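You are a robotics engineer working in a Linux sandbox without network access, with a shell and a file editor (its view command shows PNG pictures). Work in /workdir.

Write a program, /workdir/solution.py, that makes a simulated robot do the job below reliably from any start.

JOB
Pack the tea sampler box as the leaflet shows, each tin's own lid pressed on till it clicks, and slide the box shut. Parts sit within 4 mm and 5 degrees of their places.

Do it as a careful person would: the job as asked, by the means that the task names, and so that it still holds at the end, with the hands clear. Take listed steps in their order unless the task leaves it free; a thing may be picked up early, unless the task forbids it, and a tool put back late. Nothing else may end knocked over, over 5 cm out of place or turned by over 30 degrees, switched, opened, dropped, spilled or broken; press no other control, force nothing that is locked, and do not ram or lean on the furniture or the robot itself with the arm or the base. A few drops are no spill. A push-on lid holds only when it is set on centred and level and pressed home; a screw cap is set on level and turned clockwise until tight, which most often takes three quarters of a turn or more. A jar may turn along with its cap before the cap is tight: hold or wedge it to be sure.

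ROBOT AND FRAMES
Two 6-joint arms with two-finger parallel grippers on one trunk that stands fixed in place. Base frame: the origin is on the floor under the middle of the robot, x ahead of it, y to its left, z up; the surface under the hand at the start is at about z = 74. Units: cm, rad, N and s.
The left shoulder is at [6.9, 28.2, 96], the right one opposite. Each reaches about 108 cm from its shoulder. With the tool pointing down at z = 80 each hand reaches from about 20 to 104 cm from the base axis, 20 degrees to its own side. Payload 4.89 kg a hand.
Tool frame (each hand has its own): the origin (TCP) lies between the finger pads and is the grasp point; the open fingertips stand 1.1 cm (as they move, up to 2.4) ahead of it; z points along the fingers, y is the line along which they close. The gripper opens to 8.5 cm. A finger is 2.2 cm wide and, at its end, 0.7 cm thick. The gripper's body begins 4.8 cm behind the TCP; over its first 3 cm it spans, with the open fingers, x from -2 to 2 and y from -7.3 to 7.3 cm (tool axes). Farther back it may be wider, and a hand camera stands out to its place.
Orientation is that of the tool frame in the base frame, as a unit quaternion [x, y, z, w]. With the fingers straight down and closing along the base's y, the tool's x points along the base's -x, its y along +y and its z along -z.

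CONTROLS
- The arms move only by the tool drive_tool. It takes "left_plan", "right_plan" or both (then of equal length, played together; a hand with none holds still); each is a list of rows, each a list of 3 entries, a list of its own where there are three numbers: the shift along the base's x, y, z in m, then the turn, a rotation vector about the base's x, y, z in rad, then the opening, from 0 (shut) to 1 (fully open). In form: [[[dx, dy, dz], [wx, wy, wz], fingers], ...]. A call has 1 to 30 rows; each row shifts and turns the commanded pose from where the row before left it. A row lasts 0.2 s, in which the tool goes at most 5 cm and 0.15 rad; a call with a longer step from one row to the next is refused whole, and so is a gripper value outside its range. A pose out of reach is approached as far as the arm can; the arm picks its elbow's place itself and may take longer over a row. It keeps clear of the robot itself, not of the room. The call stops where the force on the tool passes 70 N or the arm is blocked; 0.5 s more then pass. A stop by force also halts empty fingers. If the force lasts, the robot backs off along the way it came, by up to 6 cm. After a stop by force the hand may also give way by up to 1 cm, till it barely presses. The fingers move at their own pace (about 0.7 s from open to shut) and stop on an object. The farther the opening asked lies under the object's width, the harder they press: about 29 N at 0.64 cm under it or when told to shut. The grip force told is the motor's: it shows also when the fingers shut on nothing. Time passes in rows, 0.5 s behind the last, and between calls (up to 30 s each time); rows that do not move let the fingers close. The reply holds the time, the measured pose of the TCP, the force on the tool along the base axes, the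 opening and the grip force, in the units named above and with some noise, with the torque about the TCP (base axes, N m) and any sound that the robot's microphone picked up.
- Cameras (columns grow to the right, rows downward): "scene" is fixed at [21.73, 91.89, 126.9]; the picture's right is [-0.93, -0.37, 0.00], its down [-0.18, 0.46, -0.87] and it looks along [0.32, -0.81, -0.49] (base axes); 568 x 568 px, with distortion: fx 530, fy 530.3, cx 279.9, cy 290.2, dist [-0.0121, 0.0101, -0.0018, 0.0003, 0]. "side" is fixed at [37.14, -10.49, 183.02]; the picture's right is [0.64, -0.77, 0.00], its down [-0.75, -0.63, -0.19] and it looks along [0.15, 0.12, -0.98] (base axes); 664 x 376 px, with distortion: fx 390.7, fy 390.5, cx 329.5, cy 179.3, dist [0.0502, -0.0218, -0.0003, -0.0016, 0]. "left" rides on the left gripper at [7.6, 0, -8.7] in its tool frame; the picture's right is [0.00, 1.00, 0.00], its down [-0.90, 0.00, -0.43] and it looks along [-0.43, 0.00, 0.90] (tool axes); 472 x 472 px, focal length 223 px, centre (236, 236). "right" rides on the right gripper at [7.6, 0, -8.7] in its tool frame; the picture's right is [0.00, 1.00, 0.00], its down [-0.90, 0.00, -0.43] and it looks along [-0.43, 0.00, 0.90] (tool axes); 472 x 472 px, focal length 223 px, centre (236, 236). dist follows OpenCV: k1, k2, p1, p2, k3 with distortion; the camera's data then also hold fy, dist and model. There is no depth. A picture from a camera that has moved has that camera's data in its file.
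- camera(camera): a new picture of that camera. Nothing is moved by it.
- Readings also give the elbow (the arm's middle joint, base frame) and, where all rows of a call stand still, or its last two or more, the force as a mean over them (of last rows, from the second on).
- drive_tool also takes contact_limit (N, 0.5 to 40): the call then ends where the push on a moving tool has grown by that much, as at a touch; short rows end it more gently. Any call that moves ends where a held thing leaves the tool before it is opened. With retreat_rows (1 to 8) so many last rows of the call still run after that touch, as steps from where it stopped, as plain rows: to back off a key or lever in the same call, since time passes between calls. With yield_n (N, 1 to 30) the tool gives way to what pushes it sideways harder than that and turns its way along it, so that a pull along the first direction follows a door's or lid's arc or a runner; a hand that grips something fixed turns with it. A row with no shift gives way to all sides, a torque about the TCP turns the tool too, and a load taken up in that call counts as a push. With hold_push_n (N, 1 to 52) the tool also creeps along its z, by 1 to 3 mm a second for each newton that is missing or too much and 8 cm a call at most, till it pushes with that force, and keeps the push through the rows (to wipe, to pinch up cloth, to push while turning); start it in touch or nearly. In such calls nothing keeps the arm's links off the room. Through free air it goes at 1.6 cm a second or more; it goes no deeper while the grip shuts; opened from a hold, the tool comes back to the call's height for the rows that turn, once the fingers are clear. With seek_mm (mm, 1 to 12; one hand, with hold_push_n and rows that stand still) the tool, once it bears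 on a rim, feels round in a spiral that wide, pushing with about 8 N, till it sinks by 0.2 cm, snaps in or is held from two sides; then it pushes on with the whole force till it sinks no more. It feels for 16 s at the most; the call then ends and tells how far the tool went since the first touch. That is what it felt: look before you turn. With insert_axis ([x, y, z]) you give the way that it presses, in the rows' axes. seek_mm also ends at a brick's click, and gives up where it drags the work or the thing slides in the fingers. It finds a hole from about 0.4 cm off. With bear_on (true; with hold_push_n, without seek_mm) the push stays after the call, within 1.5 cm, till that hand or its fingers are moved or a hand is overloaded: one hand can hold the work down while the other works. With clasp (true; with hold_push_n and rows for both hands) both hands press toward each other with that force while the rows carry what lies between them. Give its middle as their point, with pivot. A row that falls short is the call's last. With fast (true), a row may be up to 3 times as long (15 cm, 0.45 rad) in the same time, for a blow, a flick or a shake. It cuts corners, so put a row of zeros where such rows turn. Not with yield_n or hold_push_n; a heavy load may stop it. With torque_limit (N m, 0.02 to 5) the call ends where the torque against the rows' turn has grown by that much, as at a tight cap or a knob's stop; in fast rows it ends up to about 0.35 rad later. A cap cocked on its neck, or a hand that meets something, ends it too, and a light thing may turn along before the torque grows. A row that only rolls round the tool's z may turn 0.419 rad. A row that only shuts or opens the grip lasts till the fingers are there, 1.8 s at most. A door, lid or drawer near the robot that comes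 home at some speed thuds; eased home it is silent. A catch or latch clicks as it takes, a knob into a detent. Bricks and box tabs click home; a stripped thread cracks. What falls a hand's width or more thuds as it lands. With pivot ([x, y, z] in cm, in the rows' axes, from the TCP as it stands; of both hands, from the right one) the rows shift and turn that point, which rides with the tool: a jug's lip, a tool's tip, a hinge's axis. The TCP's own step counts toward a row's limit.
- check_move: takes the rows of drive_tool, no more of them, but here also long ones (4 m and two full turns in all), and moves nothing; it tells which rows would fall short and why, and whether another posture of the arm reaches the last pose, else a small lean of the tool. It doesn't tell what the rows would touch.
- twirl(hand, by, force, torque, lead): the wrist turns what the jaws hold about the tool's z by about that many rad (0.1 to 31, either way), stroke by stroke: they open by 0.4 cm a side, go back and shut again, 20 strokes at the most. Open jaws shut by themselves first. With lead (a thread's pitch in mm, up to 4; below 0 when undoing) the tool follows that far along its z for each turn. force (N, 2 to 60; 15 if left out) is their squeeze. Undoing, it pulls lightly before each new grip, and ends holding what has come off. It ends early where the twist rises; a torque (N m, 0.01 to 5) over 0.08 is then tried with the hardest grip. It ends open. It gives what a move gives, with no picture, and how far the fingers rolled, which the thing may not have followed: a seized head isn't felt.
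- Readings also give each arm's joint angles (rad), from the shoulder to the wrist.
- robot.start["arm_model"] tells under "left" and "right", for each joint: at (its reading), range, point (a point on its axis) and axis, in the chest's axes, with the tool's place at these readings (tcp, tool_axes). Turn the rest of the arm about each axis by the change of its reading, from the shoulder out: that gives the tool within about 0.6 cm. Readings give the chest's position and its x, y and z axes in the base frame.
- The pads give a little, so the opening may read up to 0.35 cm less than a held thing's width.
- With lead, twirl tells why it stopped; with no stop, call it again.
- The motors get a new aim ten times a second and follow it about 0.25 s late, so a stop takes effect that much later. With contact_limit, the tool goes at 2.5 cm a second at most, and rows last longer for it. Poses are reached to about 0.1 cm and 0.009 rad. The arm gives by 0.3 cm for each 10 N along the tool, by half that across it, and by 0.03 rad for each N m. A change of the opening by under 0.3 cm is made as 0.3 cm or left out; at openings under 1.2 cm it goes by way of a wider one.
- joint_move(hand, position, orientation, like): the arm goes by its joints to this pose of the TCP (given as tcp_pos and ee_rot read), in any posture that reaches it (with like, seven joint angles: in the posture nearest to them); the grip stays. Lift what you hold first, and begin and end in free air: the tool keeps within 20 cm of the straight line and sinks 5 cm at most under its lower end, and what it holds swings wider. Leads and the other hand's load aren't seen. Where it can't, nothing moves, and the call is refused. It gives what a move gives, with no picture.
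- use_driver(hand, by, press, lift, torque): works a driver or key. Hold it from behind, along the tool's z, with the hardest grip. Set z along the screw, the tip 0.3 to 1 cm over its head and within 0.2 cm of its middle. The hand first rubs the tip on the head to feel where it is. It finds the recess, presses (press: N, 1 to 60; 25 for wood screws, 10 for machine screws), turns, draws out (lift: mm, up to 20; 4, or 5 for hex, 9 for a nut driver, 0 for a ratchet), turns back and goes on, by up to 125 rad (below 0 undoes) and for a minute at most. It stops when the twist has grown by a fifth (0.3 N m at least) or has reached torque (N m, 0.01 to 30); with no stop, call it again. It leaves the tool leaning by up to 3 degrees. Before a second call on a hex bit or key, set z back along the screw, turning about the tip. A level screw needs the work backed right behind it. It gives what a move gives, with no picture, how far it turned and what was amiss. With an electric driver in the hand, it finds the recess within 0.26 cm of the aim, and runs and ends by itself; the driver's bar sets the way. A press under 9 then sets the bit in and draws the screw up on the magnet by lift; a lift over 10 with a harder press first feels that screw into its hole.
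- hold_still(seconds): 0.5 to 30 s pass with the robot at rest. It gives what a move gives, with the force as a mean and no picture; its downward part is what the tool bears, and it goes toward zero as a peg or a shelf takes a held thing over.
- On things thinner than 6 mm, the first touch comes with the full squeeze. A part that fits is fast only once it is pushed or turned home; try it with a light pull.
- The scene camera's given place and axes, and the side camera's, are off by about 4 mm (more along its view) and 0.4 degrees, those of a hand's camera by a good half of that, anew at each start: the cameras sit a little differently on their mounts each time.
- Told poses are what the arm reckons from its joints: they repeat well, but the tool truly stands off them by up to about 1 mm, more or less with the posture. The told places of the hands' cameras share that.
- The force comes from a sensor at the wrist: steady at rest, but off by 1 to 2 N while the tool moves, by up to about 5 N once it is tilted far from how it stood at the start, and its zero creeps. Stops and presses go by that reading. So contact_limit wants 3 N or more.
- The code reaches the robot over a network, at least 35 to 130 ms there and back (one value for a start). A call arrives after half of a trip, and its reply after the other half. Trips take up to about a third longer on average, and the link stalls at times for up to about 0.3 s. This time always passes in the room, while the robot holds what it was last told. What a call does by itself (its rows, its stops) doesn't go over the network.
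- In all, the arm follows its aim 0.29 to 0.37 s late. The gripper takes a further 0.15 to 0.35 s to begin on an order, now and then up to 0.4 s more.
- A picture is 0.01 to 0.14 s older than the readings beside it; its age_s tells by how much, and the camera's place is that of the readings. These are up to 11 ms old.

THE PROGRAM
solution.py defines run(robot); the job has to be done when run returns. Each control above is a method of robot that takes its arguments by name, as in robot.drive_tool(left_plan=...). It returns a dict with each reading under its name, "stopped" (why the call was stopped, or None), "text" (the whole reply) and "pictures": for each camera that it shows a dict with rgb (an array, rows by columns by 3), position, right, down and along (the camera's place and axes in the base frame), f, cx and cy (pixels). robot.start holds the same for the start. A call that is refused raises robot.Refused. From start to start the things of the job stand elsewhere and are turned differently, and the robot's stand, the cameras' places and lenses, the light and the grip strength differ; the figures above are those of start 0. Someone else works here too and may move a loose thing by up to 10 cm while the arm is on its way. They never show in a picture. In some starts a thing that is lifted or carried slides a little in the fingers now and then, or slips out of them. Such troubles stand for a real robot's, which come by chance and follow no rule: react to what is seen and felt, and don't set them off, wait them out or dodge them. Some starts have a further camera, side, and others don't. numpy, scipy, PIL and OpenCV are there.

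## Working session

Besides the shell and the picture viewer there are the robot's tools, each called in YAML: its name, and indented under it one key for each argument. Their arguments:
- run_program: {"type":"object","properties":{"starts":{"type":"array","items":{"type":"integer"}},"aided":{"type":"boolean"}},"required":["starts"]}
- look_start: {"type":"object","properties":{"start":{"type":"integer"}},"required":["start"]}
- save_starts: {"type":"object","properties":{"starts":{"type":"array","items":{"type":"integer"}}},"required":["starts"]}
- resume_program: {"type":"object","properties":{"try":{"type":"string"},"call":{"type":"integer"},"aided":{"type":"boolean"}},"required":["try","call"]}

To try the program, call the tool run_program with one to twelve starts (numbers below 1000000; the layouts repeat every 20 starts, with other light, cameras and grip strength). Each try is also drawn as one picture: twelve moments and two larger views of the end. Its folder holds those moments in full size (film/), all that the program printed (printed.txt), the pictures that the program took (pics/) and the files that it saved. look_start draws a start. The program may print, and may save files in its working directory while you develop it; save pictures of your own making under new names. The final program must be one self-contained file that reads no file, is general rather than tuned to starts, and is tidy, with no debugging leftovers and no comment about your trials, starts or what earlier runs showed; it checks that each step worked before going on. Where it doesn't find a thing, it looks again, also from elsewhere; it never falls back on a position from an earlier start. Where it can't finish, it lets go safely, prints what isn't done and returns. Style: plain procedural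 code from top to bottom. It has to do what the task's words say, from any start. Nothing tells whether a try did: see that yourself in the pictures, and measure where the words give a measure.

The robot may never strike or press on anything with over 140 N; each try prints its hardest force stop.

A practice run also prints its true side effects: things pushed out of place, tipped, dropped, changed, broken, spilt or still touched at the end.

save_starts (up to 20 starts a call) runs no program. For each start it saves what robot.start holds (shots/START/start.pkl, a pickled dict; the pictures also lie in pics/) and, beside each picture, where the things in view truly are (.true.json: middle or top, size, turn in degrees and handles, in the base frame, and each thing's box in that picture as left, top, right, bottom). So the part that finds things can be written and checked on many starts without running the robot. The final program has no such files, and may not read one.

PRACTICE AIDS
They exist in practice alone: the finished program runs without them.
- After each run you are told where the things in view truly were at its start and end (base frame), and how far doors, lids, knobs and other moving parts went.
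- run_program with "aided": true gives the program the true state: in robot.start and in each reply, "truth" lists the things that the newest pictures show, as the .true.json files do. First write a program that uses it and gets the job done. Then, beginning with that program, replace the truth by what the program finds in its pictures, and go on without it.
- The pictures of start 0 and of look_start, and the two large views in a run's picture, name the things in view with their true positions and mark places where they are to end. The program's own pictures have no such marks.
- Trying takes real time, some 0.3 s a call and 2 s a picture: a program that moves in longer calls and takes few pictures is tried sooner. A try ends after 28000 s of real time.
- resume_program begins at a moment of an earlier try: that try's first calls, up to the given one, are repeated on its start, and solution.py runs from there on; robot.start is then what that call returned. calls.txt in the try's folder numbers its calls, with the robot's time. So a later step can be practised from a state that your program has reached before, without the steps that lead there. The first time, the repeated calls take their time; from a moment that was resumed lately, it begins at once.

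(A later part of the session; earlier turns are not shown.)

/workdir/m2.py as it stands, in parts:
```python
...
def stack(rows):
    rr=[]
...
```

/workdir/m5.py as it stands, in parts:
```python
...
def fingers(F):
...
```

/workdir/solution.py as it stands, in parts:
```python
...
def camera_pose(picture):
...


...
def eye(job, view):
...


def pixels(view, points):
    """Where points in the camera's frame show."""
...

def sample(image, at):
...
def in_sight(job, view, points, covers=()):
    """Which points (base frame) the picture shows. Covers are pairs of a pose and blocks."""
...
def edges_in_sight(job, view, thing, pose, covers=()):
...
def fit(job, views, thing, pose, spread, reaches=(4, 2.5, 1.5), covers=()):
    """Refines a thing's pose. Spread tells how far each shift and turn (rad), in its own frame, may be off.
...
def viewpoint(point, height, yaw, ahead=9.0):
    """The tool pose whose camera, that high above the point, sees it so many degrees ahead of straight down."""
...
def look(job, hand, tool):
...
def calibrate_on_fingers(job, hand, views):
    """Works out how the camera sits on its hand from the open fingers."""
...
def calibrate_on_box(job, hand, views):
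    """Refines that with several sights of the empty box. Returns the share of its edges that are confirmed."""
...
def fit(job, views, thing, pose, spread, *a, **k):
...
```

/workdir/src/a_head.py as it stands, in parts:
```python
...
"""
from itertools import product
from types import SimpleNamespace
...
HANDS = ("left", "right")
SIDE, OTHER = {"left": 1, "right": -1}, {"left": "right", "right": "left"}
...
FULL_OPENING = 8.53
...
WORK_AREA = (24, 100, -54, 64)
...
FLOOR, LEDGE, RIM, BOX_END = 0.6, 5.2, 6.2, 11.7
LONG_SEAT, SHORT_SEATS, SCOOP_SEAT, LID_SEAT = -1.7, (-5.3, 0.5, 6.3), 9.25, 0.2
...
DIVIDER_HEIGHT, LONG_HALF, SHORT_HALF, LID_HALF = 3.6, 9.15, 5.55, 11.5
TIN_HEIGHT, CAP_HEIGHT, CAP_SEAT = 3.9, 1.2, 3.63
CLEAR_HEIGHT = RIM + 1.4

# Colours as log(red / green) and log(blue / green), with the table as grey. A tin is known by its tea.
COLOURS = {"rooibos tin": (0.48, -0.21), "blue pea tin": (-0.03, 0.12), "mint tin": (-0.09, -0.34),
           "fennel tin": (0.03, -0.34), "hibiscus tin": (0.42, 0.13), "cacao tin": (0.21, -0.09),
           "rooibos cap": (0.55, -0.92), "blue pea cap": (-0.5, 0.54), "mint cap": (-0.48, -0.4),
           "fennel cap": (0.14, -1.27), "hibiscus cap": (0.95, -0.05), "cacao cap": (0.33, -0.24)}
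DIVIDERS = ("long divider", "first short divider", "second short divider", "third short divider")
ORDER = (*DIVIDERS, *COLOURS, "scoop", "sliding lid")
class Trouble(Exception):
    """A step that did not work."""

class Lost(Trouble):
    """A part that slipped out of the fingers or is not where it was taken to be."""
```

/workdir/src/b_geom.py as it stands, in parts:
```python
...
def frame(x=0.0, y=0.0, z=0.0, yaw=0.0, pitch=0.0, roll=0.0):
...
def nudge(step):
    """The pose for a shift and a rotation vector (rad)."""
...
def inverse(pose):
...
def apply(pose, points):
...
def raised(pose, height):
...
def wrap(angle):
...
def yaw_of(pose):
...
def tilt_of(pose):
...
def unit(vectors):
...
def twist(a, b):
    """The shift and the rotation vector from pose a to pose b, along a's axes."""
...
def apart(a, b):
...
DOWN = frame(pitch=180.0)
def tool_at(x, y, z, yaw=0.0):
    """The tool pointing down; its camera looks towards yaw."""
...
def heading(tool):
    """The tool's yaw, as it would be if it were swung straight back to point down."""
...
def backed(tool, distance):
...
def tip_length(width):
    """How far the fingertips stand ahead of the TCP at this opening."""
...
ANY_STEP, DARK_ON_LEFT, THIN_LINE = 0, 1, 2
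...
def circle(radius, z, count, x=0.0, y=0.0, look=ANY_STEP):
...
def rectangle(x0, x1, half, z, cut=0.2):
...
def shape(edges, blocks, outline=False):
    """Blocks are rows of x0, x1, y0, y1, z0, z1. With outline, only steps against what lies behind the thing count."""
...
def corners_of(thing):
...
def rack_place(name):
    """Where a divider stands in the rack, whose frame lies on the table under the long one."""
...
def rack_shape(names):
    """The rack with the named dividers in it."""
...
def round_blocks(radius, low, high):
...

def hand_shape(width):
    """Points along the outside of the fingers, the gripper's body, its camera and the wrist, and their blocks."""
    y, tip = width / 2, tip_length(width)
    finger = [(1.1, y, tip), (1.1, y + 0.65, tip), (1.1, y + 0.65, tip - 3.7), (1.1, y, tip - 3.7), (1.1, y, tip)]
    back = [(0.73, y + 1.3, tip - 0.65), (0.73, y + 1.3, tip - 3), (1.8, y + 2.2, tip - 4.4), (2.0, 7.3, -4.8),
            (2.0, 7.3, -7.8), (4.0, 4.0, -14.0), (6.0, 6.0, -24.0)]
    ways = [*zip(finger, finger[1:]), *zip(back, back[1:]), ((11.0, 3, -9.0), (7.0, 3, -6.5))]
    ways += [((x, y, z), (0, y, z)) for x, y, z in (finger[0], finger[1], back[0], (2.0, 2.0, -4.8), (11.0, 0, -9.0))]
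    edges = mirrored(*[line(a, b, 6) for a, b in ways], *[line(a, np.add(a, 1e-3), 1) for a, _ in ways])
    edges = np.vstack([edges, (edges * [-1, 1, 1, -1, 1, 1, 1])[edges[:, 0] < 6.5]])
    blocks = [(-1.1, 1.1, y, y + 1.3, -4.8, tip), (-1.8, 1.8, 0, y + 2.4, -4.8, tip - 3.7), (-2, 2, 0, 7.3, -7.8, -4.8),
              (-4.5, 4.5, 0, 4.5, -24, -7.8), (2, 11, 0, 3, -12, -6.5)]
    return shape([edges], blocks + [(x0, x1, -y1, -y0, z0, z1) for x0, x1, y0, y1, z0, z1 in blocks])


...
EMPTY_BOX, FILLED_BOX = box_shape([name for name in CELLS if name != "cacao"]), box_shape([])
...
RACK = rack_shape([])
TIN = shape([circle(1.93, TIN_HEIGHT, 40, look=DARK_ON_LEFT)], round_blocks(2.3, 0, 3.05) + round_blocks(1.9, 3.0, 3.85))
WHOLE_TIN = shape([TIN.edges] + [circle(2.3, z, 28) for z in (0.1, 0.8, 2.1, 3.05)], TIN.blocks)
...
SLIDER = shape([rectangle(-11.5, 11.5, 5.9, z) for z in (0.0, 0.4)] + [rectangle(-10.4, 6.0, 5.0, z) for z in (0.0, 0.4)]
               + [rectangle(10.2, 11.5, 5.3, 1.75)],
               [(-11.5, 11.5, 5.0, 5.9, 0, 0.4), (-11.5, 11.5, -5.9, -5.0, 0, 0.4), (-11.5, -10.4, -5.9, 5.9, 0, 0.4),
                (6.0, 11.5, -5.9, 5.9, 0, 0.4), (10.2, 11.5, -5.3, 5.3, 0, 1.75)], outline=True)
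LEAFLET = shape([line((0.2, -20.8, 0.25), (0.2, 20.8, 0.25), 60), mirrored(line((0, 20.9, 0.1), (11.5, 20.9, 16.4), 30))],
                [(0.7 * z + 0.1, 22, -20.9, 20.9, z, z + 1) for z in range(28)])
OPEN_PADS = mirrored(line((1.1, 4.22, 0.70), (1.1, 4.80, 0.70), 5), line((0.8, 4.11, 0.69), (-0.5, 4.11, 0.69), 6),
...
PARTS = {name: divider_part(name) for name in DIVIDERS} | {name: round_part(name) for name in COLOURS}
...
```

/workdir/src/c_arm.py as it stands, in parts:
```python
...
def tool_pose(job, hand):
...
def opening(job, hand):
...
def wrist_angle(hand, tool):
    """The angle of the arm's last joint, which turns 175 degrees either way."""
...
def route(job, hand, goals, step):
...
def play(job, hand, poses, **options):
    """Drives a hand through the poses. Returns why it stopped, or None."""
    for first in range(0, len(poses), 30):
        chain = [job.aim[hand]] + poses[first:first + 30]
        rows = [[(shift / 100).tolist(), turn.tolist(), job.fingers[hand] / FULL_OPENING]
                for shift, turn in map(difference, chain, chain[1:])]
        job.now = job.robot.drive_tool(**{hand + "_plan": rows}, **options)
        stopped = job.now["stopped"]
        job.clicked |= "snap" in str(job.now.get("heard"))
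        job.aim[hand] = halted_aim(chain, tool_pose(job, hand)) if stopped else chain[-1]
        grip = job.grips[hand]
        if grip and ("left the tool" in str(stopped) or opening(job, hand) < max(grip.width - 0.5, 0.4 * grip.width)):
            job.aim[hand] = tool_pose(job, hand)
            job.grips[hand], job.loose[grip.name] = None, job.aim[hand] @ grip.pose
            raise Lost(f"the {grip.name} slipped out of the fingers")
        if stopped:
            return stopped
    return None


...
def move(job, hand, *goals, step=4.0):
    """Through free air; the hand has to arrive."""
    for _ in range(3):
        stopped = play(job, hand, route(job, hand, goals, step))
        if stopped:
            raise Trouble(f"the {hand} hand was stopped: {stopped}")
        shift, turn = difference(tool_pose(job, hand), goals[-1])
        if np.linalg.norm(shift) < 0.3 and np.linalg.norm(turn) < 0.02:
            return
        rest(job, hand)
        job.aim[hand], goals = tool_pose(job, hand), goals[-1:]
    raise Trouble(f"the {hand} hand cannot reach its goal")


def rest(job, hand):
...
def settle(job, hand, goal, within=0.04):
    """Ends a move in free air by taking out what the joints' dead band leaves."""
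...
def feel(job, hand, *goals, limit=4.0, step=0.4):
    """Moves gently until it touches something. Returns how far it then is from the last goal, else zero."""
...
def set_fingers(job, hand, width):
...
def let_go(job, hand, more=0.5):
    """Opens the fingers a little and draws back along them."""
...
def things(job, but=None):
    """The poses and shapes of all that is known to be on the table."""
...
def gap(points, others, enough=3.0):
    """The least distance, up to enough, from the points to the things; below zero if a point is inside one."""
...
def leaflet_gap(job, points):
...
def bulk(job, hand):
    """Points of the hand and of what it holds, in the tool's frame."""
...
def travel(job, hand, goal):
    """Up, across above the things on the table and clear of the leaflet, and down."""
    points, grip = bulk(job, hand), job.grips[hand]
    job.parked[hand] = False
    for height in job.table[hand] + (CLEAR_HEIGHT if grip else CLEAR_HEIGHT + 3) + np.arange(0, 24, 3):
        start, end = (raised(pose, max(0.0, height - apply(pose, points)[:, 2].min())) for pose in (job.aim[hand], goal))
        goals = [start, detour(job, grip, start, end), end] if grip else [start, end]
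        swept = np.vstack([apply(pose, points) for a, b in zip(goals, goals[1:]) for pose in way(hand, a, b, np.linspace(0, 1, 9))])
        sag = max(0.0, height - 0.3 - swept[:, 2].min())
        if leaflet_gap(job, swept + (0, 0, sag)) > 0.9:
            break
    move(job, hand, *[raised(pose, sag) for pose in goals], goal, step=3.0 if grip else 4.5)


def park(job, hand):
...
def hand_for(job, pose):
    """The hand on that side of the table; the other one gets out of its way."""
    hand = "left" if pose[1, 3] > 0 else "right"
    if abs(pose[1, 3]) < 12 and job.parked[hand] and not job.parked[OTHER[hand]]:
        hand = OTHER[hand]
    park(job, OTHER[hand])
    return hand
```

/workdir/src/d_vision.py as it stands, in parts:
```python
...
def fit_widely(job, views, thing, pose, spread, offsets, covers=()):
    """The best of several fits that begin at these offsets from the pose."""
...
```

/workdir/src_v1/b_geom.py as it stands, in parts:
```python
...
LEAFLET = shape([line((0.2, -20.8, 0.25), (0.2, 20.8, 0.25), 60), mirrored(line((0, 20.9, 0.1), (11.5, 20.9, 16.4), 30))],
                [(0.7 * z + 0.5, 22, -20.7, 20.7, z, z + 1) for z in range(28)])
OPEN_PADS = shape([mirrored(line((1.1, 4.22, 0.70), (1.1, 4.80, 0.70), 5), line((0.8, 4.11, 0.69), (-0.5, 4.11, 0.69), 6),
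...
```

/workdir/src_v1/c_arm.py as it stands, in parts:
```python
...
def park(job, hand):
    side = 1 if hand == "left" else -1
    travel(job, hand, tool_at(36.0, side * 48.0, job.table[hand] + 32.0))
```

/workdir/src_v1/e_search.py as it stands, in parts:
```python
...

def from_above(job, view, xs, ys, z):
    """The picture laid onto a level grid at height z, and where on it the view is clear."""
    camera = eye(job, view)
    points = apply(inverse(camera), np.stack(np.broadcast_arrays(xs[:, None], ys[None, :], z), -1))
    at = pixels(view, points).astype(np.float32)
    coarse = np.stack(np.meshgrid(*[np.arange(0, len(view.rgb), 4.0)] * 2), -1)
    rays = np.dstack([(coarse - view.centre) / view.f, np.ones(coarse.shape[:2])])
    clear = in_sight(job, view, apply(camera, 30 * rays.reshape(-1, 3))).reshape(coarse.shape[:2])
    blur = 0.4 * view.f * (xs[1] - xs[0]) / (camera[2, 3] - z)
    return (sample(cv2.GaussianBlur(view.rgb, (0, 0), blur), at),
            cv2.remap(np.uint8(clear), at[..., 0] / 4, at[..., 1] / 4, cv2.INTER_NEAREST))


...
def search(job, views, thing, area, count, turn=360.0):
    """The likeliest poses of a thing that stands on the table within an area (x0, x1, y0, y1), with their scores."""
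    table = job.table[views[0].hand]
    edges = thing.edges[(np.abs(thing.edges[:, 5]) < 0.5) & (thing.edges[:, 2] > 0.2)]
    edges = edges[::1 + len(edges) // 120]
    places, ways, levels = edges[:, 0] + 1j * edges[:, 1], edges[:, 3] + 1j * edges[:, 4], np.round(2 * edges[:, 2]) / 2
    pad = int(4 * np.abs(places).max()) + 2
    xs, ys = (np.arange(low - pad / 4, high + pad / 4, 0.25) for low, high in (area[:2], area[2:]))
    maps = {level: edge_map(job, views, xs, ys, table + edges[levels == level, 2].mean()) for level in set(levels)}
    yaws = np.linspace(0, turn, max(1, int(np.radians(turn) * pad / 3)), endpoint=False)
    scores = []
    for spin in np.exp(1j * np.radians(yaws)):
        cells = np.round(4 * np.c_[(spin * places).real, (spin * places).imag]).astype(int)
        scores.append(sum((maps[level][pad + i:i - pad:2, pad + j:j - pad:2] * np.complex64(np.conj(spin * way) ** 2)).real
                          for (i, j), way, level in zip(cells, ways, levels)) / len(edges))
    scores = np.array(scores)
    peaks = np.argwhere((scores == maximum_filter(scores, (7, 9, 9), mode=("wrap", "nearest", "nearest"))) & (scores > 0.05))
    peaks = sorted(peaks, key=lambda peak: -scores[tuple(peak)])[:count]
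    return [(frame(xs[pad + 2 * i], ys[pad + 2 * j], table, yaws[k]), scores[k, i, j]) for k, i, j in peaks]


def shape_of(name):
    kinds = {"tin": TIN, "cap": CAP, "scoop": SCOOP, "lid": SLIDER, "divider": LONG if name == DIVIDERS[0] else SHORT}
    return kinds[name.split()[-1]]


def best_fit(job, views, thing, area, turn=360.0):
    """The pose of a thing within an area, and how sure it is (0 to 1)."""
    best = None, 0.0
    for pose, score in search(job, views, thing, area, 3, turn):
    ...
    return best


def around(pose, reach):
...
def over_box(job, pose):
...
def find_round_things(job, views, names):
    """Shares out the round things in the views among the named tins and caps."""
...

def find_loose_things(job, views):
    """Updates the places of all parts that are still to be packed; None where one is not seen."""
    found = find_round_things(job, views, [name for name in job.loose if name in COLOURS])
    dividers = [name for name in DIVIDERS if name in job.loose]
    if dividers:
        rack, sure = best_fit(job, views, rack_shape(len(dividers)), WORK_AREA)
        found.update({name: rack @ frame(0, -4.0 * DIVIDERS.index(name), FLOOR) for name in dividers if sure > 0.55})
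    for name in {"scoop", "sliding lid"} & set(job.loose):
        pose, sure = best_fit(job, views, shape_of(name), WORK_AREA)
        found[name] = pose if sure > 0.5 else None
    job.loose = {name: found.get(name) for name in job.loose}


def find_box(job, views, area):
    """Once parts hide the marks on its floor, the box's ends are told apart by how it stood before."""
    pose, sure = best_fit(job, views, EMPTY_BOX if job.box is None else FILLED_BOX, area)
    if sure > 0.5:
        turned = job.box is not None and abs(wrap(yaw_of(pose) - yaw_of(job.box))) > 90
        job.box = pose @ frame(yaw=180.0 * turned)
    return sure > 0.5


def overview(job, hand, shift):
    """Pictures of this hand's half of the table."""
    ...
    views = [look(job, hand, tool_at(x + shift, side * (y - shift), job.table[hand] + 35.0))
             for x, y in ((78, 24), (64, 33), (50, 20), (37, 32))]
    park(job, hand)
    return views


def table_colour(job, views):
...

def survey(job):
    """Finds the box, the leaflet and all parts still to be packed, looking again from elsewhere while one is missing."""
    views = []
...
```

```bash
cd /workdir && python3 - <<'E'
import re
s=open('src/b_geom.py').read()
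s=s.replace("[(0.7 * z + 0.1, 22, -20.9, 20.9, z, z + 1) for z in range(28)]","[(0.7 * z + 0.5, 22, -20.7, 20.7, z, z + 1) for z in range(28)]")
s=s.replace("round_blocks(1.9, 3.0, 3.85)","round_blocks(2.1, 3.0, 3.85)").replace("def hand_shape(width):","@cache\ndef hand_shape(width):")
open('src/b_geom.py','w').write(s)
s=open('src/a_head.py').read()
s=s.replace("from itertools","from functools import cache\nfrom itertools")
s=s[:s.index('class Lost')]
s=s.replace("CLEAR_HEIGHT = RIM + 1.4\n","""CLEAR_HEIGHT = RIM + 1.4

# How far a packed part may be from its seat: sideways, in height, in tilt and in yaw.
TOLERANCES = {"long": (0.3, 0.3, 4, 3), "short": (0.3, 0.3, 4, 3), "tin": (0.22, 0.3, 4, 180), "cap": (0.4, 0.65, 12, 180),
              "scoop": (0.27, 0.3, 5, 4), "lid": (0.25, 0.3, 3, 3)}
""")
open('src/a_head.py','w').write(s)
s=open('src/c_arm.py').read()
s=s.replace("raise Lost(","raise Trouble(").replace("(0, 0, sag)) > 0.9:","(0, 0, sag)) > 1.3:")
open('src/c_arm.py','w').write(s)

s=open('src_v1/e_search.py').read()
a=s.index('def shape_of'); b=s.index('def best_fit'); s=s[:a]+s[b:]
s=s.replace('''    coarse = np.stack(np.meshgrid(*[np.arange(0, len(view.rgb), 4.0)] * 2), -1)
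    rays = np.dstack([(coarse - view.centre) / view.f, np.ones(coarse.shape[:2])])
    clear = in_sight(job, view, apply(camera, 30 * rays.reshape(-1, 3))).reshape(coarse.shape[:2])
''','').replace('''    return (sample(cv2.GaussianBlur(view.rgb, (0, 0), blur), at),
            cv2.remap(np.uint8(clear), at[..., 0] / 4, at[..., 1] / 4, cv2.INTER_NEAREST))''','''    return sample(cv2.GaussianBlur(view.rgb, (0, 0), blur), at), clear_at(job, view, at)''')
s=s.replace('''def from_above''','''def clear_at(job, view, at):
    """1 for the pixels (a 2-d array of them) that lie in the picture and clear of the fingers."""
    coarse = np.stack(np.meshgrid(*[np.arange(0, len(view.rgb), 4.0)] * 2), -1)
    rays = np.dstack([(coarse - view.centre) / view.f, np.ones(coarse.shape[:2])])
    clear = in_sight(job, view, apply(eye(job, view), 30 * rays.reshape(-1, 3))).reshape(coarse.shape[:2])
    return cv2.remap(np.uint8(clear), at[..., 0] / 4, at[..., 1] / 4, cv2.INTER_NEAREST)


def from_above''')
s=s.replace("(thing.edges[:, 2] > 0.2)]","(thing.edges[:, 2] > 0.2) & (thing.edges[:, 6] != THIN_LINE)]")
a=s.index('def find_loose_things'); b=s.index('def find_box')
s=s[:a]+'''def find_loose_things(job, views):
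    """Updates the places of the loose parts that stand upright on the table or in the rack. Returns their names."""
    found = find_round_things(job, views, [name for name in job.loose if name in COLOURS])
    racked = [name for name in DIVIDERS if name in job.loose and (job.rack is None or name not in job.lost)]
    if racked:
        rack, sure = best_fit(job, views, rack_shape(racked), WORK_AREA if job.rack is None else around(job.rack, 12))
        if sure > 0.5:
            job.rack = rack
            found.update({name: rack @ rack_place(name) for name in racked})
    for name in {"scoop", "sliding lid"} & set(job.loose):
        pose, sure = best_fit(job, views, PARTS[name].seen, WORK_AREA)
        if sure > 0.5 and not over_box(job, pose):
            found[name] = pose
    job.loose.update(found)
    return set(found)


'''+s[b:]
s=s.replace('''    side = 1 if hand == "left" else -1
    views = [look(job, hand, tool_at(x + shift, side * (y - shift), job.table[hand] + 35.0))''','''    park(job, OTHER[hand])
    job.fingers[hand] = FULL_OPENING
    return [look(job, hand, tool_at(x + shift, SIDE[hand] * (y - shift), job.table[hand] + 35.0))''').replace('''             for x, y in ((78, 24), (64, 33), (50, 20), (37, 32))]
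    park(job, hand)
    return views
''','''            for x, y in ((78, 24), (64, 33), (50, 20), (37, 32))]
''')
s=s[:s.index('def survey')]+'''def survey(job, shifts):
    """Finds the box, the leaflet and the loose parts, looking again from elsewhere while one is missing."""
    views = []
    for shift in shifts:
        for hand in HANDS:
            own = overview(job, hand, shift)
            if hand not in job.grey:
                calibrate_on_fingers(job, hand, own)
                job.grey[hand] = table_colour(job, own)
            views += own
        if not find_box(job, views, WORK_AREA):
            continue
        leaflet, sure = best_fit(job, views, LEAFLET, (job.box[0, 3], WORK_AREA[1], -45, 45))
        job.leaflet = leaflet if sure > 0.5 else job.leaflet
        job.lost = set(job.loose) - find_loose_things(job, views)
        if not job.lost:
            break
    if job.box is None:
        raise Trouble("cannot find the box")


def calibrate(job, hand):
    park(job, OTHER[hand])
    centre = apply(job.box, (0, 0, 3.0))
    for turn in (0, 30):
        views = [look(job, hand, viewpoint(centre, height, yaw + turn)) for height, yaw in ((36, 0), (24, 80), (24, -80), (22, 0))]
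        if find_box(job, views[:1], around(job.box, 12)) and calibrate_on_box(job, hand, views) > 0.7:
            return
        centre = apply(job.box, (0, 0, 3.0))
    raise Trouble("cannot measure the box")


def refind_box(job, views, covers=()):
    """Follows the small shifts of the box, as this hand reckons its place. Returns whether it is still there."""
    box = raised(job.box, job.table[views[0].hand] - job.box[2, 3])
    offsets = [frame(x, y) for x, y in ((0.6, 0), (-0.6, 0), (0, 0.6), (0, -0.6))]
    box, support = fit_widely(job, views, FILLED_BOX, box, [0.5, 0.5, 0, 0, 0, 0.03], offsets, covers)
    if support > 0.55:
        job.box = box
    return support > 0.55


# ---------------------------------------------------------------- finding a part that lies askew

VOXEL = 0.25


def edge_field(job, views, corner, size, known):
    """A matrix M for each cell of a block of space: d M d tells how well the views agree on an edge along d there.
    Cells on the known things are left empty."""
    points = corner + VOXEL * np.indices(size, np.float32).reshape(3, -1).T
    field, count = np.zeros((len(points), 3, 3), np.float32), 0.5
    for view in views:
        camera = eye(job, view)
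        local = apply(inverse(camera), points).astype(np.float32)
        at = pixels(view, local).astype(np.float32).reshape(size[0], -1, 2)
        along_y, along_x = np.gradient(cv2.GaussianBlur(view.rgb, (0, 0), 0.6), axis=(0, 1))
        doubled = ((along_x + 1j * along_y) ** 2).sum(2)
        doubled /= np.abs(doubled) + 30
        doubled = (sample(np.float32(doubled.real), at) + 1j * sample(np.float32(doubled.imag), at)).ravel()
        cos, sin, clear = np.cos(np.angle(doubled) / 2), np.sin(np.angle(doubled) / 2), clear_at(job, view, at).ravel()
        normal = unit(np.c_[cos, sin, -(cos * local[:, 0] + sin * local[:, 1]) / local[:, 2]])
        for sign, vectors in ((1, np.cross(normal, unit(local))), (-1, normal)):
            vectors = np.float32(vectors @ camera[:3, :3].T * np.sqrt(np.abs(doubled) * clear)[:, None])
            field += sign * vectors[:, :, None] * vectors[:, None, :]
        count = count + clear
    for pose, thing in known:
        local = apply(inverse(pose), points)
        near = np.flatnonzero(((local > corners_of(thing).min(0) - 0.2) & (local < corners_of(thing).max(0) + 0.2)).all(1))
        for block in thing.blocks:
            field[near[((local[near] > block[0::2] - 0.15) & (local[near] < block[1::2] + 0.15)).all(1)]] = 0
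    return (field / np.float32(np.maximum(count, 3))[:, None, None]).reshape(*size, 3, 3)


def edge_scores(field, corner, edges, turns, places):
    """How well the field bears out the edges, for many poses at once. Edges under the table count against a pose."""
    scores = []
    for first in range(0, len(turns), 5000):
        turned = np.float32(turns[first:first + 5000].as_matrix()).transpose(0, 2, 1)
        ways = np.float32(edges[:, 3:6]) @ turned
        cells = np.round((np.float32(edges[:, :3]) @ turned + places[first:first + 5000, None] - corner) / VOXEL).astype(int)
        inside = ((cells >= 0) & (cells < field.shape[:3])).all(2)
        values = np.einsum("pei,peij,pej->pe", ways, field[tuple((cells * inside[..., None]).transpose(2, 0, 1))], ways)
        scores.append((values * inside - (cells[..., 2] < -2)).mean(1))
    return np.concatenate(scores)


def likely_poses(field, corner, part, count):
    """Lays the part's edges at random onto the strongest edges in the field, then improves the best of those poses."""
    chance = np.random.default_rng(0)
    edges = part.whole.edges[chance.permutation(len(part.whole.edges))[:70]] - [*part.middle, 0, 0, 0, 0]
    cells = np.argwhere((field ** 2).sum((3, 4)) > 0.08)
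    if len(cells) < 30:
        return []
    strengths, ways = np.linalg.eigh(field[tuple(cells.T)])
    seeds = chance.choice(np.argsort(-strengths[:, 2])[:2500], 200000)
    own, seen = edges[chance.integers(len(edges), size=len(seeds))], ways[seeds, :, 2]
    turns = (Rotation.from_rotvec(seen * chance.uniform(-np.pi, np.pi, (len(seeds), 1)))
             * Rotation.from_rotvec(np.pi * unit(own[:, 3:6] + seen * chance.choice((-1, 1), (len(seeds), 1)))))
    places = corner + VOXEL * cells[seeds] - turns.apply(own[:, :3])
    best = np.argsort(-edge_scores(field, corner, edges, turns, places))[:400]
    turns, places, size = turns[best], places[best], np.abs(edges[:, :3]).max()
    scores = edge_scores(field, corner, edges, turns, places)
    for scatter in np.linspace(0.25, 0.04, 150):
        tried_turns = Rotation.from_rotvec(chance.normal(0, scatter / size, places.shape)) * turns
        tried_places = places + chance.normal(0, 0.7 * scatter, places.shape)
        tried = edge_scores(field, corner, edges, tried_turns, tried_places)
        better = tried > scores
        turns = Rotation.from_quat(np.where(better[:, None], tried_turns.as_quat(), turns.as_quat()))
        places[better], scores[better] = tried_places[better], tried[better]
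    poses = []
    for index in np.argsort(-scores):
        pose = nudge(np.r_[places[index], turns[index].as_rotvec()])
        if len(poses) < count and all(np.linalg.norm((pose - other)[:3, 3]) > 0.7 for other in poses):
            poses.append(pose)
    return poses


def find_askew(job, views, name, place):
    """The pose of a part that lies anyhow near a place, or None."""
    part, known, table = PARTS[name], things(job, name), job.table[views[0].hand]
    corner = np.array([place[0, 3] - 14, place[1, 3] - 14, table + 0.3])
    field = edge_field(job, views, corner, (112, 112, 40), known)
    covers = [(pose, thing) for pose, thing in known if apart(pose, place) < 28]
    best = None, 0.0
    for middle in likely_poses(field, corner, part, 6):
        for flip in (frame(), frame(yaw=180), frame(pitch=180), frame(roll=180)):
            pose = middle @ flip @ frame(*-part.middle)
            for reaches in ((3, 2), (2, 1.5)):
                pose, support = fit(job, views, part.whole, pose, [0.3, 0.3, 0.3, 0.1, 0.1, 0.1], reaches, covers)
            points = apply(pose, part.whole.edges[:, :3])
            room = min(gap(points, known), points[:, 2].min() - table)
            best = max(best, (pose, support - max(0.0, abs(room) - 0.3)), key=lambda found: found[1])
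    return best[0] if best[1] > 0.45 else None


def relocate(job, name):
    """Looks over the whole table, then closely and from all sides wherever the part may be."""
    last = job.loose[name]
    survey(job, [0.0])
    places = [frame(x, y) for x in (42, 60, 78) for y in range(-45, 46, 18)]
    places.sort(key=lambda place: apart(place, job.box if last is None else last))
    places = [job.loose[name]] * (name not in job.lost) + [last] * (last is not None) + places
    for place in places:
        hand = hand_for(job, place)
        point, job.fingers[hand] = (*place[:2, 3], job.table[hand] + 2), FULL_OPENING
        ahead = -wrist_angle(hand, tool_at(*point))
        tools = [viewpoint(point, 23, ahead + turn, 14) for turn in (-144, -72, 0, 72, 144)]
        views = [look(job, hand, tool) for tool in tools if leaflet_gap(job, apply(tool, bulk(job, hand))) > 2]
        if len(views) >= 3:
            refind_box(job, views)
            pose = find_askew(job, views, name, place)
            if pose is not None:
                job.loose[name] = pose
                job.lost.discard(name)
                return
    raise Trouble(f"cannot find the {name}")


'''
open('src/e_search.py','w').write(s)
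E
cat > src/f_grip.py <<'E'
# ---------------------------------------------------------------- picking up

def strain(hand, tool):
    """Grows as the wrist comes near to its limit and as the tool leans."""
    angle = abs(wrist_angle(hand, tool))
    return max(0.0, angle - 145) / 10 + angle / 2000 + tilt_of(tool @ DOWN) / 100


def ease_of(job, hand, name, tool, width):
    """How easily the hand takes a part of this width at this pose, and the opening to come with. None if it can't."""
    others, own = things(job, name), [(job.loose[name], PARTS[name].whole)]
    shut = apply(tool, hand_shape(width).edges[:, :3])
    if (tilt_of(tool @ DOWN) > 50 or abs(wrist_angle(hand, tool)) > 168 or shut[:, 2].min() < job.table[hand] + 0.03
            or gap(shut, others, 0.1) < 0.02):
        return None
    choices = []
    for wide in (width + 1.5, width + 1.0, width + 0.5):
        points = apply(tool, hand_shape(wide).edges[:, :3])
        room, play_room = gap(points - 0.3 * tool[:3, 2], others, 1.5), gap(points, own, 1.0)
        if play_room > 0.1 and room > 0.02:
            choices.append((min(room, play_room) + 0.3 * room - strain(hand, tool), wide))
        if room > play_room > 0.5:
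            break
    return max(choices, default=None)


def best_seat(job, hand, name, hold):
    """The seat that is easiest to reach with this hold, and what it costs."""
    def cost(seat):
        tool = job.box @ seat @ hold
        return strain(hand, tool) + max(0.0, 2.0 - leaflet_gap(job, apply(tool, hand_shape(FULL_OPENING).edges[::3, :3])))

    seat = min(PARTS[name].seats, key=cost)
    return seat, cost(seat) + 2.0 * (hold[2, 3] - PARTS[name].holds[0][2, 3])


def choose_hold(job, hand, name):
    """The easiest hold from which a part can be put in, as its spin, the hold and the opening; None if there is none."""
    choices = []
    for hold in PARTS[name].holds:
        cost = best_seat(job, hand, name, hold)[1]
        for spin in PARTS[name].spins:
            ease = ease_of(job, hand, name, job.loose[name] @ frame(yaw=spin) @ hold, PARTS[name].width)
            if ease:
                choices.append((ease[0] - cost, frame(yaw=spin), hold, ease[1]))
    return max(choices, key=lambda choice: choice[0])[1:] if choices else None


def spot(job, hand, name, level):
    """Measures a part that stands at this level, close to where it was seen last."""
    view, part, pose = take(job, hand), PARTS[name], job.loose[name]
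    pose = frame(*pose[:2, 3], job.table[hand] + level, yaw_of(pose))
    offsets = [frame(x, y) for x, y in ((0.4, 0), (-0.4, 0), (0, 0.4), (0, -0.4))] + [frame(yaw=180)] * (part.kind == "long")
    pose, support = fit_widely(job, [view], part.seen, pose, [0.5, 0.5, 0, 0, 0, 0.05 * (name not in COLOURS)], offsets,
                               [(job.box, FILLED_BOX)])
    if support < 0.6:
        raise Trouble(f"the {name} is not where it was")
    turned = abs(wrap(yaw_of(pose) - yaw_of(job.loose[name]))) > 90
    job.loose[name] = pose
    return turned


def grasp(job, hand, name, hold, width):
    """Closes the fingers on a part, coming in along them. The pads centre it and turn it flat against themselves."""
    goal = job.loose[name] @ hold
    settle(job, hand, backed(goal, 2.0), 0.08)
    if feel(job, hand, goal, limit=5.0) < 0.2:
        x, _, z, _, pitch, _ = twist(tool_pose(job, hand), goal)
        wide, found = job.fingers[hand], set_fingers(job, hand, width - 0.8)
        if abs(found - width + 0.05) < 0.3 and found > 0.4 * width:
            del job.loose[name]
            job.grips[hand] = SimpleNamespace(name=name, hand=hand, width=found, pose=nudge([x, 0, z, 0, pitch, 0]) @ inverse(hold))
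            return job.grips[hand]
        set_fingers(job, hand, wide)
    play(job, hand, route(job, hand, [backed(goal, 5.0)], 1.5))
    raise Trouble(f"the fingers missed the {name}")


def fetch(job, name):
    """Takes a part in a hold from which it can be put in. Returns the grip."""
    part, pose = PARTS[name], job.loose[name]
    hand = hand_for(job, job.box @ frame(30.0) if part.kind == "lid" else pose)
    choice = choose_hold(job, hand, name)
    if choice is None:
        return fetch_askew(job, hand_for(job, pose), name)
    spin, hold, job.fingers[hand] = choice
    job.loose[name], level = pose @ spin, FLOOR * (name in DIVIDERS)
    travel(job, hand, backed(job.loose[name] @ hold, 6.0))
    if tilt_of(pose) < 4 and abs(pose[2, 3] - job.table[hand] - level) < 0.3 and not over_box(job, pose):
        if spot(job, hand, name, level):
            return fetch(job, name)
    grip = grasp(job, hand, name, hold, part.width)
    grip.seat = best_seat(job, hand, name, hold)[0]
    if name in DIVIDERS:
        feel(job, hand, backed(job.aim[hand], 1.6), limit=10.0)
    return grip


def pinches_on(job, hand, name):
    """All ways to take a part as it lies, the easiest first, as their ease, the hold, the width and the opening."""
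    pose, found = job.loose[name], []
    for (point, axis, width), sign in product(PARTS[name].pinches, (1, -1)):
        across = sign * pose[:3, :3] @ axis
        if abs(across[2]) < 0.75:
            down, upright = unit(across[2] * across - (0, 0, 1)), frame(*apply(pose, point))
            upright[:3, :3] = np.c_[np.cross(across, down), across, down]
            for swing, depth in product((0, -20, 20, -40, 40), (0.14, 0.4, 0.9)):
                tool = backed(upright @ frame(pitch=swing), tip_length(width) - depth)
                ease = ease_of(job, hand, name, tool, width)
                if ease:
                    found.append((ease[0] + depth, inverse(pose) @ tool, width, ease[1]))
    return sorted(found, key=lambda pinch: -pinch[0])


def free_spot(job, name):
    """A place on the middle of the table with room around it."""
    others = things(job, name)
    spots = [np.array([x, y, job.box[2, 3] + 1]) for x in range(44, 72, 3) for y in range(-33, 34, 3)]
    return max(spots, key=lambda point: gap(point[None], others, 11.0) - 0.05 * abs(point[1]) - 0.02 * point[0])


def meeting_pose(giver, name, pinch, hold, point):
    """Where a part is passed on above a point: both tools lean alike, each from its own side, their cameras high."""
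    across = SIDE[giver] * unit(hold[:3, 2] - pinch[:3, 2])
    up = 0.1 * (pinch[:3, 0] + hold[:3, 0]) - pinch[:3, 2] - hold[:3, 2]
    up, turn = unit(up - (up @ across) * across), np.eye(4)
    turn[:3, :3] = np.cross(across, up), across, up
    lean = max(tilt_of(turn @ tool @ DOWN) for tool in (pinch, hold))
    return frame(*point[:2], point[2] + CLEAR_HEIGHT + 2 + max(0.0, lean - 50) / 3) @ turn @ frame(*-PARTS[name].middle)


def plan_handover(job, giver, name, pinches):
    """The best pinch from which the other hand can take over, with that hand's hold, its spin and the meeting pose."""
    part, taker, point, plans = PARTS[name], OTHER[giver], free_spot(job, name), []
    taking = hand_shape(part.width + 1.8)
    holds = [(hold, best_seat(job, taker, name, hold)[1]) for hold in part.holds if hold[2, 3] == part.holds[0][2, 3]]
    for pinch, (hold, cost), spin in product(pinches[:80], holds, part.spins):
        ease, first, width, _ = pinch
        second, giving = frame(yaw=spin) @ hold, hand_shape(width + 1.0)
        if first[:3, 2] @ second[:3, 2] < 0.6:
            room = min(gap(apply(second, taking.edges[::2, :3]), [(first, giving)], 1.5),
                       gap(apply(first, giving.edges[::2, :3]), [(second, taking)], 1.5))
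            if room > 0.3:
                meeting = meeting_pose(giver, name, first, second, point)
                strains = strain(giver, meeting @ first) + strain(taker, meeting @ second)
                plans.append((ease + room - cost - strains, pinch, hold, frame(yaw=spin), meeting))
    return max(plans, key=lambda plan: plan[0])[1:] if plans else None


def fetch_askew(job, giver, name):
    """Takes a part as it lies and passes it to the other hand the right way round. Returns that hand's grip."""
    pinches, taker = pinches_on(job, giver, name), OTHER[giver]
    if not pinches:
        raise Trouble(f"the fingers cannot get at the {name}")
    pinch, hold, spin, meeting = plan_handover(job, giver, name, pinches) or (pinches[0], None, None, None)
    _, first, width, job.fingers[giver] = pinch
    travel(job, giver, backed(job.loose[name] @ first, 6.0))
    given = grasp(job, giver, name, first, width)
    feel(job, giver, backed(job.aim[giver], 1.5), limit=10.0)
    if hold is None:
        raise Trouble(f"the {name} has to be laid down and taken again")
    travel(job, giver, meeting @ inverse(given.pose))
    job.loose[name], job.fingers[taker] = tool_pose(job, giver) @ given.pose @ spin, PARTS[name].width + 1.8
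    travel(job, taker, backed(job.loose[name] @ hold, 8.0))
    grip = grasp(job, taker, name, hold, PARTS[name].width)
    grip.seat, job.grips[giver] = best_seat(job, taker, name, hold)[0], None
    let_go(job, giver, 1.0)
    move(job, giver, backed(job.aim[giver], 6.0))
    park(job, giver)
    return grip


def free_hands(job):
    """Lays what the hands hold on a free place on the table."""
    for hand in HANDS:
        grip = job.grips[hand]
        if grip and job.grips[OTHER[hand]] is None:
            park(job, OTHER[hand])
            tool = job.aim[hand] if tilt_of(job.aim[hand] @ DOWN) < 30 else tool_at(*job.aim[hand][:3, 3], heading(job.aim[hand]))
            shift = free_spot(job, grip.name)[:2] - apply(tool @ grip.pose, PARTS[grip.name].middle)[:2]
            goal = frame(*shift, job.table[hand] - apply(tool, bulk(job, hand))[:, 2].min()) @ tool
            travel(job, hand, raised(goal, 2.0))
            feel(job, hand, goal)
        if grip:
            let_go(job, hand, 1.0)


E
cat > src/g_steps.py <<'E'
# ---------------------------------------------------------------- putting in

def tool_for(job, grip, x=0.0, y=0.0, height=0.0, yaw=0.0):
    """The tool's pose with the held part above its seat, shifted along the box's axes and turned."""
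    return job.box @ frame(x, y, height) @ grip.seat @ frame(yaw=yaw) @ inverse(grip.pose)


def measure_grip(job, grip, view):
    """Notes how the part has slid between the pads, if it has."""
    thing, believed = PARTS[grip.name].seen, view.tool @ grip.pose
    slides = [inverse(grip.pose) @ frame(x, 0, z, pitch=pitch) @ grip.pose
              for x, z, pitch in product((0, -0.5, 0.5), (0, 0.5), (0, -7, 7))]
    pose, support = fit(job, [view], thing, believed, [0.3, 0.1, 0.3, 0.01, 0.04, 0.002], (5, 3, 1.5))
    if support < 0.8:
        pose, support = fit_widely(job, [view], thing, believed, [0.3, 0.1, 0.3, 0.01, 0.06, 0.002], slides)
    if support < 0.5:
        raise Trouble(f"the {grip.name} is not held as it should be")
    x, _, z, _, pitch, _ = twist(believed, pose)
    if abs(x) < 0.25 and abs(z) < 0.33 and abs(pitch) < 0.035:
        pose = fit(job, [view], thing, believed, [0.2, 0, 0, 0, 0, 0], (4, 2.5, 1.5))[0]
    grip.pose = inverse(view.tool) @ pose


def present(job, grip):
    """Carries the held part to above its seat and measures it and the box there."""
    travel(job, grip.hand, tool_for(job, grip, height=CLEAR_HEIGHT - grip.seat[2, 3]))
    rest(job, grip.hand)
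    view = take(job, grip.hand)
    measure_grip(job, grip, view)
    if not refind_box(job, [view], [(view.tool @ grip.pose, PARTS[grip.name].seen)]):
        raise Trouble("the box is not where it was")


def lower(job, grip, aims, height, slack, limit=5.0):
    """Lowers the part to this height above its seat; where it catches, it tries the next of the aims."""
    hand = grip.hand
    for x, y in aims:
        level = tool_pose(job, hand)[2, 3] - tool_for(job, grip)[2, 3]
        if (x, y) != aims[0]:
            feel(job, hand, tool_for(job, grip, x, y, level + 0.25), step=0.2)
        if feel(job, hand, tool_for(job, grip, x, y, height), limit=limit, step=0.3) <= slack:
            return True
        play(job, hand, [raised(job.aim[hand], 0.25)])
    return False


def spiral(step, x=0.0, y=0.0):
    return [(x, y)] + [(x + a, y + b) for a, b, _ in circle(step, 0, 8)[[0, 4, 2, 6, 1, 5, 3, 7], :3]]


def insert_long_divider(job, grip):
    """Its end passes the box's end wall at a distance, then goes down between the ribs."""
    hand = grip.hand
    settle(job, hand, tool_for(job, grip, 0.25, 0, 6.0), 0.08)
    if feel(job, hand, tool_for(job, grip, 0.25, 0, 3.4)):
        return False
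    settle(job, hand, tool_for(job, grip, 0, 0, 3.3))
    return lower(job, grip, spiral(0.1), -0.3, 0.6, 6.0)


def insert_short_divider(job, grip):
    """It passes between the box's rims askew, then turns square and goes down into its slots."""
    hand = grip.hand
    settle(job, hand, tool_for(job, grip, 0, 0, 6.0, 18), 0.08)
    if feel(job, hand, tool_for(job, grip, 0, 0, 4.0, 18)) or feel(job, hand, tool_for(job, grip, 0, 0, 4.0), limit=6.0):
        return False
    settle(job, hand, tool_for(job, grip, 0, 0, 3.9))
    return lower(job, grip, spiral(0.1), -0.3, 0.6, 6.0)


def lowest(job, grip):
    """How near to its seat a tin or cap can be held before the fingertips meet the dividers."""
    tips = apply(tool_for(job, grip), (0, 0, tip_length(grip.width)))[2] - job.box[2, 3]
    return max(0.05, FLOOR + DIVIDER_HEIGHT + 0.15 - tips)


def insert_tin(job, grip):
    settle(job, grip.hand, tool_for(job, grip, height=RIM - FLOOR + 0.5), 0.08)
    return lower(job, grip, spiral(0.2), lowest(job, grip), 0.4, 4.0)


def insert_cap(job, grip):
    """It passes the box's rim above the middle of its cell, then goes over the neck of its tin."""
    hand = grip.hand
    x, y = np.clip((job.packed[grip.name[:-3] + "tin"] - grip.seat)[:2, 3], -0.22, 0.22)
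    settle(job, hand, tool_for(job, grip, x / 2, y / 2, RIM - CAP_SEAT + 0.4), 0.06)
    if feel(job, hand, tool_for(job, grip, x / 2, y / 2, 1.3), tool_for(job, grip, x, y, 1.15), step=0.3):
        return False
    return lower(job, grip, spiral(0.17, x, y), lowest(job, grip), 0.15, 4.0)


def insert_scoop(job, grip):
    settle(job, grip.hand, tool_for(job, grip, height=6.0), 0.06)
    return lower(job, grip, [(0, 0), (-0.15, 0), (0, 0.2), (0, -0.2)], 0.03, 0.3, 4.0)


def look_over(job, hand, name):
    """Measures the part that was just put in, and the open tins."""
    part, level = PARTS[name], job.table[hand] + 15.0
    if part.kind == "lid":
        view = look(job, hand, viewpoint(apply(job.box, (2, 0, RIM)), 19, heading(job.aim[hand])))
    else:
        view = look(job, hand, tool_at(*job.aim[hand][:2, 3], level, heading(job.aim[hand])))
    refind_box(job, [view], [(job.loose[name], part.seen)])
    seat = min(part.seats, key=lambda seat: abs(twist(job.box @ seat, job.loose[name])[5]))
    covers, spread = [(job.box, FILLED_BOX)], [0.3, 0.3, 0.2, 0.02, 0.02, 0.03 * (name not in COLOURS)]
    offsets = [frame(0.4), frame(-0.4), frame(y=0.4), frame(y=-0.4), frame(z=0.5)]
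    pose, support = fit_widely(job, [view], part.seen, job.box @ seat, spread, offsets, covers)
    if support < 0.55:
        raise Trouble(f"the {name} is not seen in its place")
    job.loose[name] = pose
    for tin in job.packed:
        if tin.endswith("tin") and tin[:-3] + "cap" not in (name, *job.packed):
            pose, support = fit(job, [view], TIN, job.box @ job.packed[tin], [0.3, 0.3, 0, 0, 0, 0], covers=covers)
            if support > 0.85 and len(edges_in_sight(job, view, TIN, pose, covers)) > 32:
                job.packed[tin] = inverse(job.box) @ pose


def in_place(job, name):
    part, (sideways, height, tilt, yaw) = PARTS[name], TOLERANCES[PARTS[name].kind]
    offsets = [inverse(job.box @ seat) @ job.loose[name] for seat in part.seats]
    return any(np.hypot(*(apply(offset, part.middle) - part.middle)[:2]) < sideways and abs(offset[2, 3]) < height
               and tilt_of(offset) < tilt and abs(yaw_of(offset)) <= yaw for offset in offsets)


def press_cap(job, name):
    """Presses a cap with the shut fingers until it clicks, or lies so low that it must have clicked already."""
    hand = "right" if job.parked["left"] else "left"
    home = tool_at(*job.loose[name][:2, 3], job.table[hand] + CAP_SEAT + CAP_HEIGHT + tip_length(0), heading(job.aim[hand]))
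    set_fingers(job, hand, 0.0)
    travel(job, hand, raised(home, 1.6))
    high = feel(job, hand, raised(home, -0.5), step=0.25) - 0.5
    job.clicked = False
    for limit in (35.0, 40.0) if -0.3 < high < 0.65 else ():
        feel(job, hand, raised(home, -1.8), limit=limit, step=0.2)
        if job.clicked:
            break
        play(job, hand, [raised(home, 0.4), raised(home, 0.8)])
        high = feel(job, hand, raised(home, -0.5), step=0.15) - 0.5
    play(job, hand, route(job, hand, [raised(home, 5.0)], 1.5))
    if not job.clicked and not -0.3 < high < 0.07:
        raise Trouble(f"the {name} does not click on")


# ---------------------------------------------------------------- the sliding lid

def lid_at(box, nose, height=0.0, dip=0.0):
    """The lid's pose with its nose so far along the box and above the ledge, dipping by so many degrees."""
    return box @ frame(nose, 0, LEDGE + height, pitch=-dip) @ frame(LID_HALF)


def easier_tool(job, hand, tools):
    return min(tools, key=lambda tool: strain(hand, tool) - leaflet_gap(job, apply(tool, bulk(job, hand))))


def insert_lid(job, grip):
    """One hand slides the lid in, nose first; the other watches how it lies and then backs the box."""
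    hand, helper = grip.hand, OTHER[grip.hand]

    def tool(*place):
        return lid_at(job.box, *place) @ inverse(grip.pose)

    travel(job, hand, tool(BOX_END + 1.0, CLEAR_HEIGHT - LEDGE))
    job.fingers[helper], mouth = FULL_OPENING, apply(job.box, (BOX_END, 0, RIM))
    sides = [viewpoint(mouth, 19, yaw_of(job.box) + turn, 25) for turn in (65, -65)]
    views = [look(job, helper, pose) for pose in (easier_tool(job, helper, sides), viewpoint(mouth, 19, yaw_of(job.box), 25))]
    held = tool_pose(job, hand) @ grip.pose
    droops = [frame(11, pitch=pitch, roll=roll) @ frame(-11) for pitch in (0, -2, -4) for roll in (0, -5, 5)]
    lid, support = fit_widely(job, views, SLIDER, held, [0.15, 0.3, 0.3, 0.03, 0.03, 0.01], droops)
    if not refind_box(job, views, [(lid, SLIDER)]) or support < 0.55:
        raise Trouble("cannot measure how the sliding lid lies to the box")
    grip.pose = inverse(tool_pose(job, hand)) @ lid

    job.fingers[helper] = 3.0
    stop = easier_tool(job, helper, [job.box @ tool_at(-BOX_END - 1.15, 0, 5.0, yaw) for yaw in (0, 180)])
    back = frame(*(job.box[:3, 0] * -1.2))
    travel(job, helper, raised(back @ stop, 2.0))
    feel(job, helper, back @ stop, stop, limit=3.0)

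    settle(job, hand, tool(BOX_END + 0.6, 0.5, 1.0))
    entered = not (feel(job, hand, tool(11.25, 0.5, 1.0), tool(11.25, -0.1, 1.0), tool(9.5, -0.1, 1.0), limit=8.0, step=0.25)
                   or feel(job, hand, tool(7.0, 0.05), tool(-3.0, 0.05), limit=10.0, step=0.5))
    if entered:
        job.grips[hand], job.loose[grip.name] = None, job.box @ grip.seat
        slack = (set_fingers(job, hand, grip.width + 1.2) - grip.width) / 2
        feel(job, hand, tool(LID_SEAT - LID_HALF - slack - 0.7, 0.05), limit=10.0, step=0.4)
        play(job, hand, [frame(*(job.box[:3, 0] * slack)) @ job.aim[hand]])
    else:
        level = tool_pose(job, hand)[2, 3] - tool(0.0)[2, 3]
        play(job, hand, route(job, hand, [tool(BOX_END + 1.0, level)], 0.5))
    move(job, helper, back @ job.aim[helper], step=1.0)
    park(job, helper)
    return entered


def turn_for_lid(job):
    """By how much the box has to be turned for the lid to get in past the leaflet."""
    def lid_room(turn):
        lid = lid_at(job.box @ frame(yaw=turn), BOX_END + 1.0)
        hand = max(leaflet_gap(job, apply(lid @ hold, hand_shape(2.0).edges[:, :3])) for hold in PARTS["sliding lid"].holds)
        return min(hand, leaflet_gap(job, apply(lid, SLIDER.edges[:, :3])))

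    def swing_room(turn):
        others = [(pose, thing) for pose, thing in things(job) if pose is not job.box and not over_box(job, pose)]
        walls = rectangle(-BOX_END, BOX_END, 6.4, 0.2)[:, :3]
        return gap(np.vstack([apply(job.box @ frame(yaw=part), walls) for part in np.linspace(0, turn, 12)]), others)

    if lid_room(0) > 1.3:
        return 0
    turns = [turn for turn in range(-130, 131, 5) if lid_room(turn) > 2.5]
    return min(turns, key=lambda turn: abs(turn) + 100 * max(0.0, 0.7 - swing_room(turn)), default=0)


def turn_box(job, turn):
    """Drags the box round its middle, by the wall at its open end or by the bar of the shut lid."""
    x, tips, width = (LID_SEAT + 10.85, LEDGE + 0.55, 1.35) if "sliding lid" in job.packed else (BOX_END - 0.4, 3.4, 0.8)
    hand, goal = hand_for(job, job.box @ frame(yaw=turn / 2) @ frame(30.0)), yaw_of(job.box) + turn
    hold = min((tool_at(x, 0, tips + tip_length(width), yaw) for yaw in (90, -90)),
               key=lambda hold: max(strain(hand, job.box @ frame(yaw=part) @ hold) for part in np.linspace(0, turn, 12)))
    job.fingers[hand] = width + 1.2
    for _ in range(3):
        view = look(job, hand, viewpoint(apply(job.box, (0, 0, RIM)), 22, heading(job.box @ hold)))
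        if not refind_box(job, [view]) and not find_box(job, [view], around(job.box, 8)):
            raise Trouble("the box is not where it was")
        turn = wrap(goal - yaw_of(job.box))
        if abs(turn) < 3:
            return
        travel(job, hand, raised(job.box @ hold, 3.0))
        if feel(job, hand, job.box @ hold) < 0.5 and set_fingers(job, hand, 0.0) > width / 2:
            play(job, hand, [job.box @ frame(yaw=part) @ hold for part in np.linspace(0, turn, int(abs(turn) / 2) + 2)],
                 contact_limit=25.0)
            job.box = job.box @ frame(yaw=wrap(heading(job.aim[hand]) - heading(job.box @ hold)))
        let_go(job, hand, 1.2)


E
rm src/f_steps.py src/g_run.py
cat > src/h_run.py <<'E'
# ---------------------------------------------------------------- the job

INSERTS = {"long": insert_long_divider, "short": insert_short_divider, "tin": insert_tin, "cap": insert_cap,
           "scoop": insert_scoop, "lid": insert_lid}


def put_in(job, grip):
    kind = PARTS[grip.name].kind
    for _ in range(3):
        if kind != "lid":
            present(job, grip)
        if INSERTS[kind](job, grip):
            let_go(job, grip.hand, 1.2 if grip.name in DIVIDERS else 0.45)
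            look_over(job, grip.hand, grip.name)
            return
    raise Trouble(f"the {grip.name} does not go in")


def pack(job, name):
    """Brings one part to its seat. If it slips, is moved or ends up askew, it is looked for and taken again."""
    for _ in range(8):
        if name in job.lost:
            relocate(job, name)
        try:
            if not in_place(job, name):
                put_in(job, fetch(job, name))
            if not in_place(job, name):
                raise Trouble(f"the {name} does not sit right")
            if PARTS[name].kind == "cap":
                press_cap(job, name)
            job.packed[name] = inverse(job.box) @ job.loose.pop(name)
            return
        except Trouble as trouble:
            print(f"Trying again: {trouble}.")
            job.lost.add(name)
            tidy_up(job, free_hands)
    raise Trouble(f"cannot pack the {name}")


def tidy_up(job, step, *details):
    """Does a step whose failure must not end the job."""
    try:
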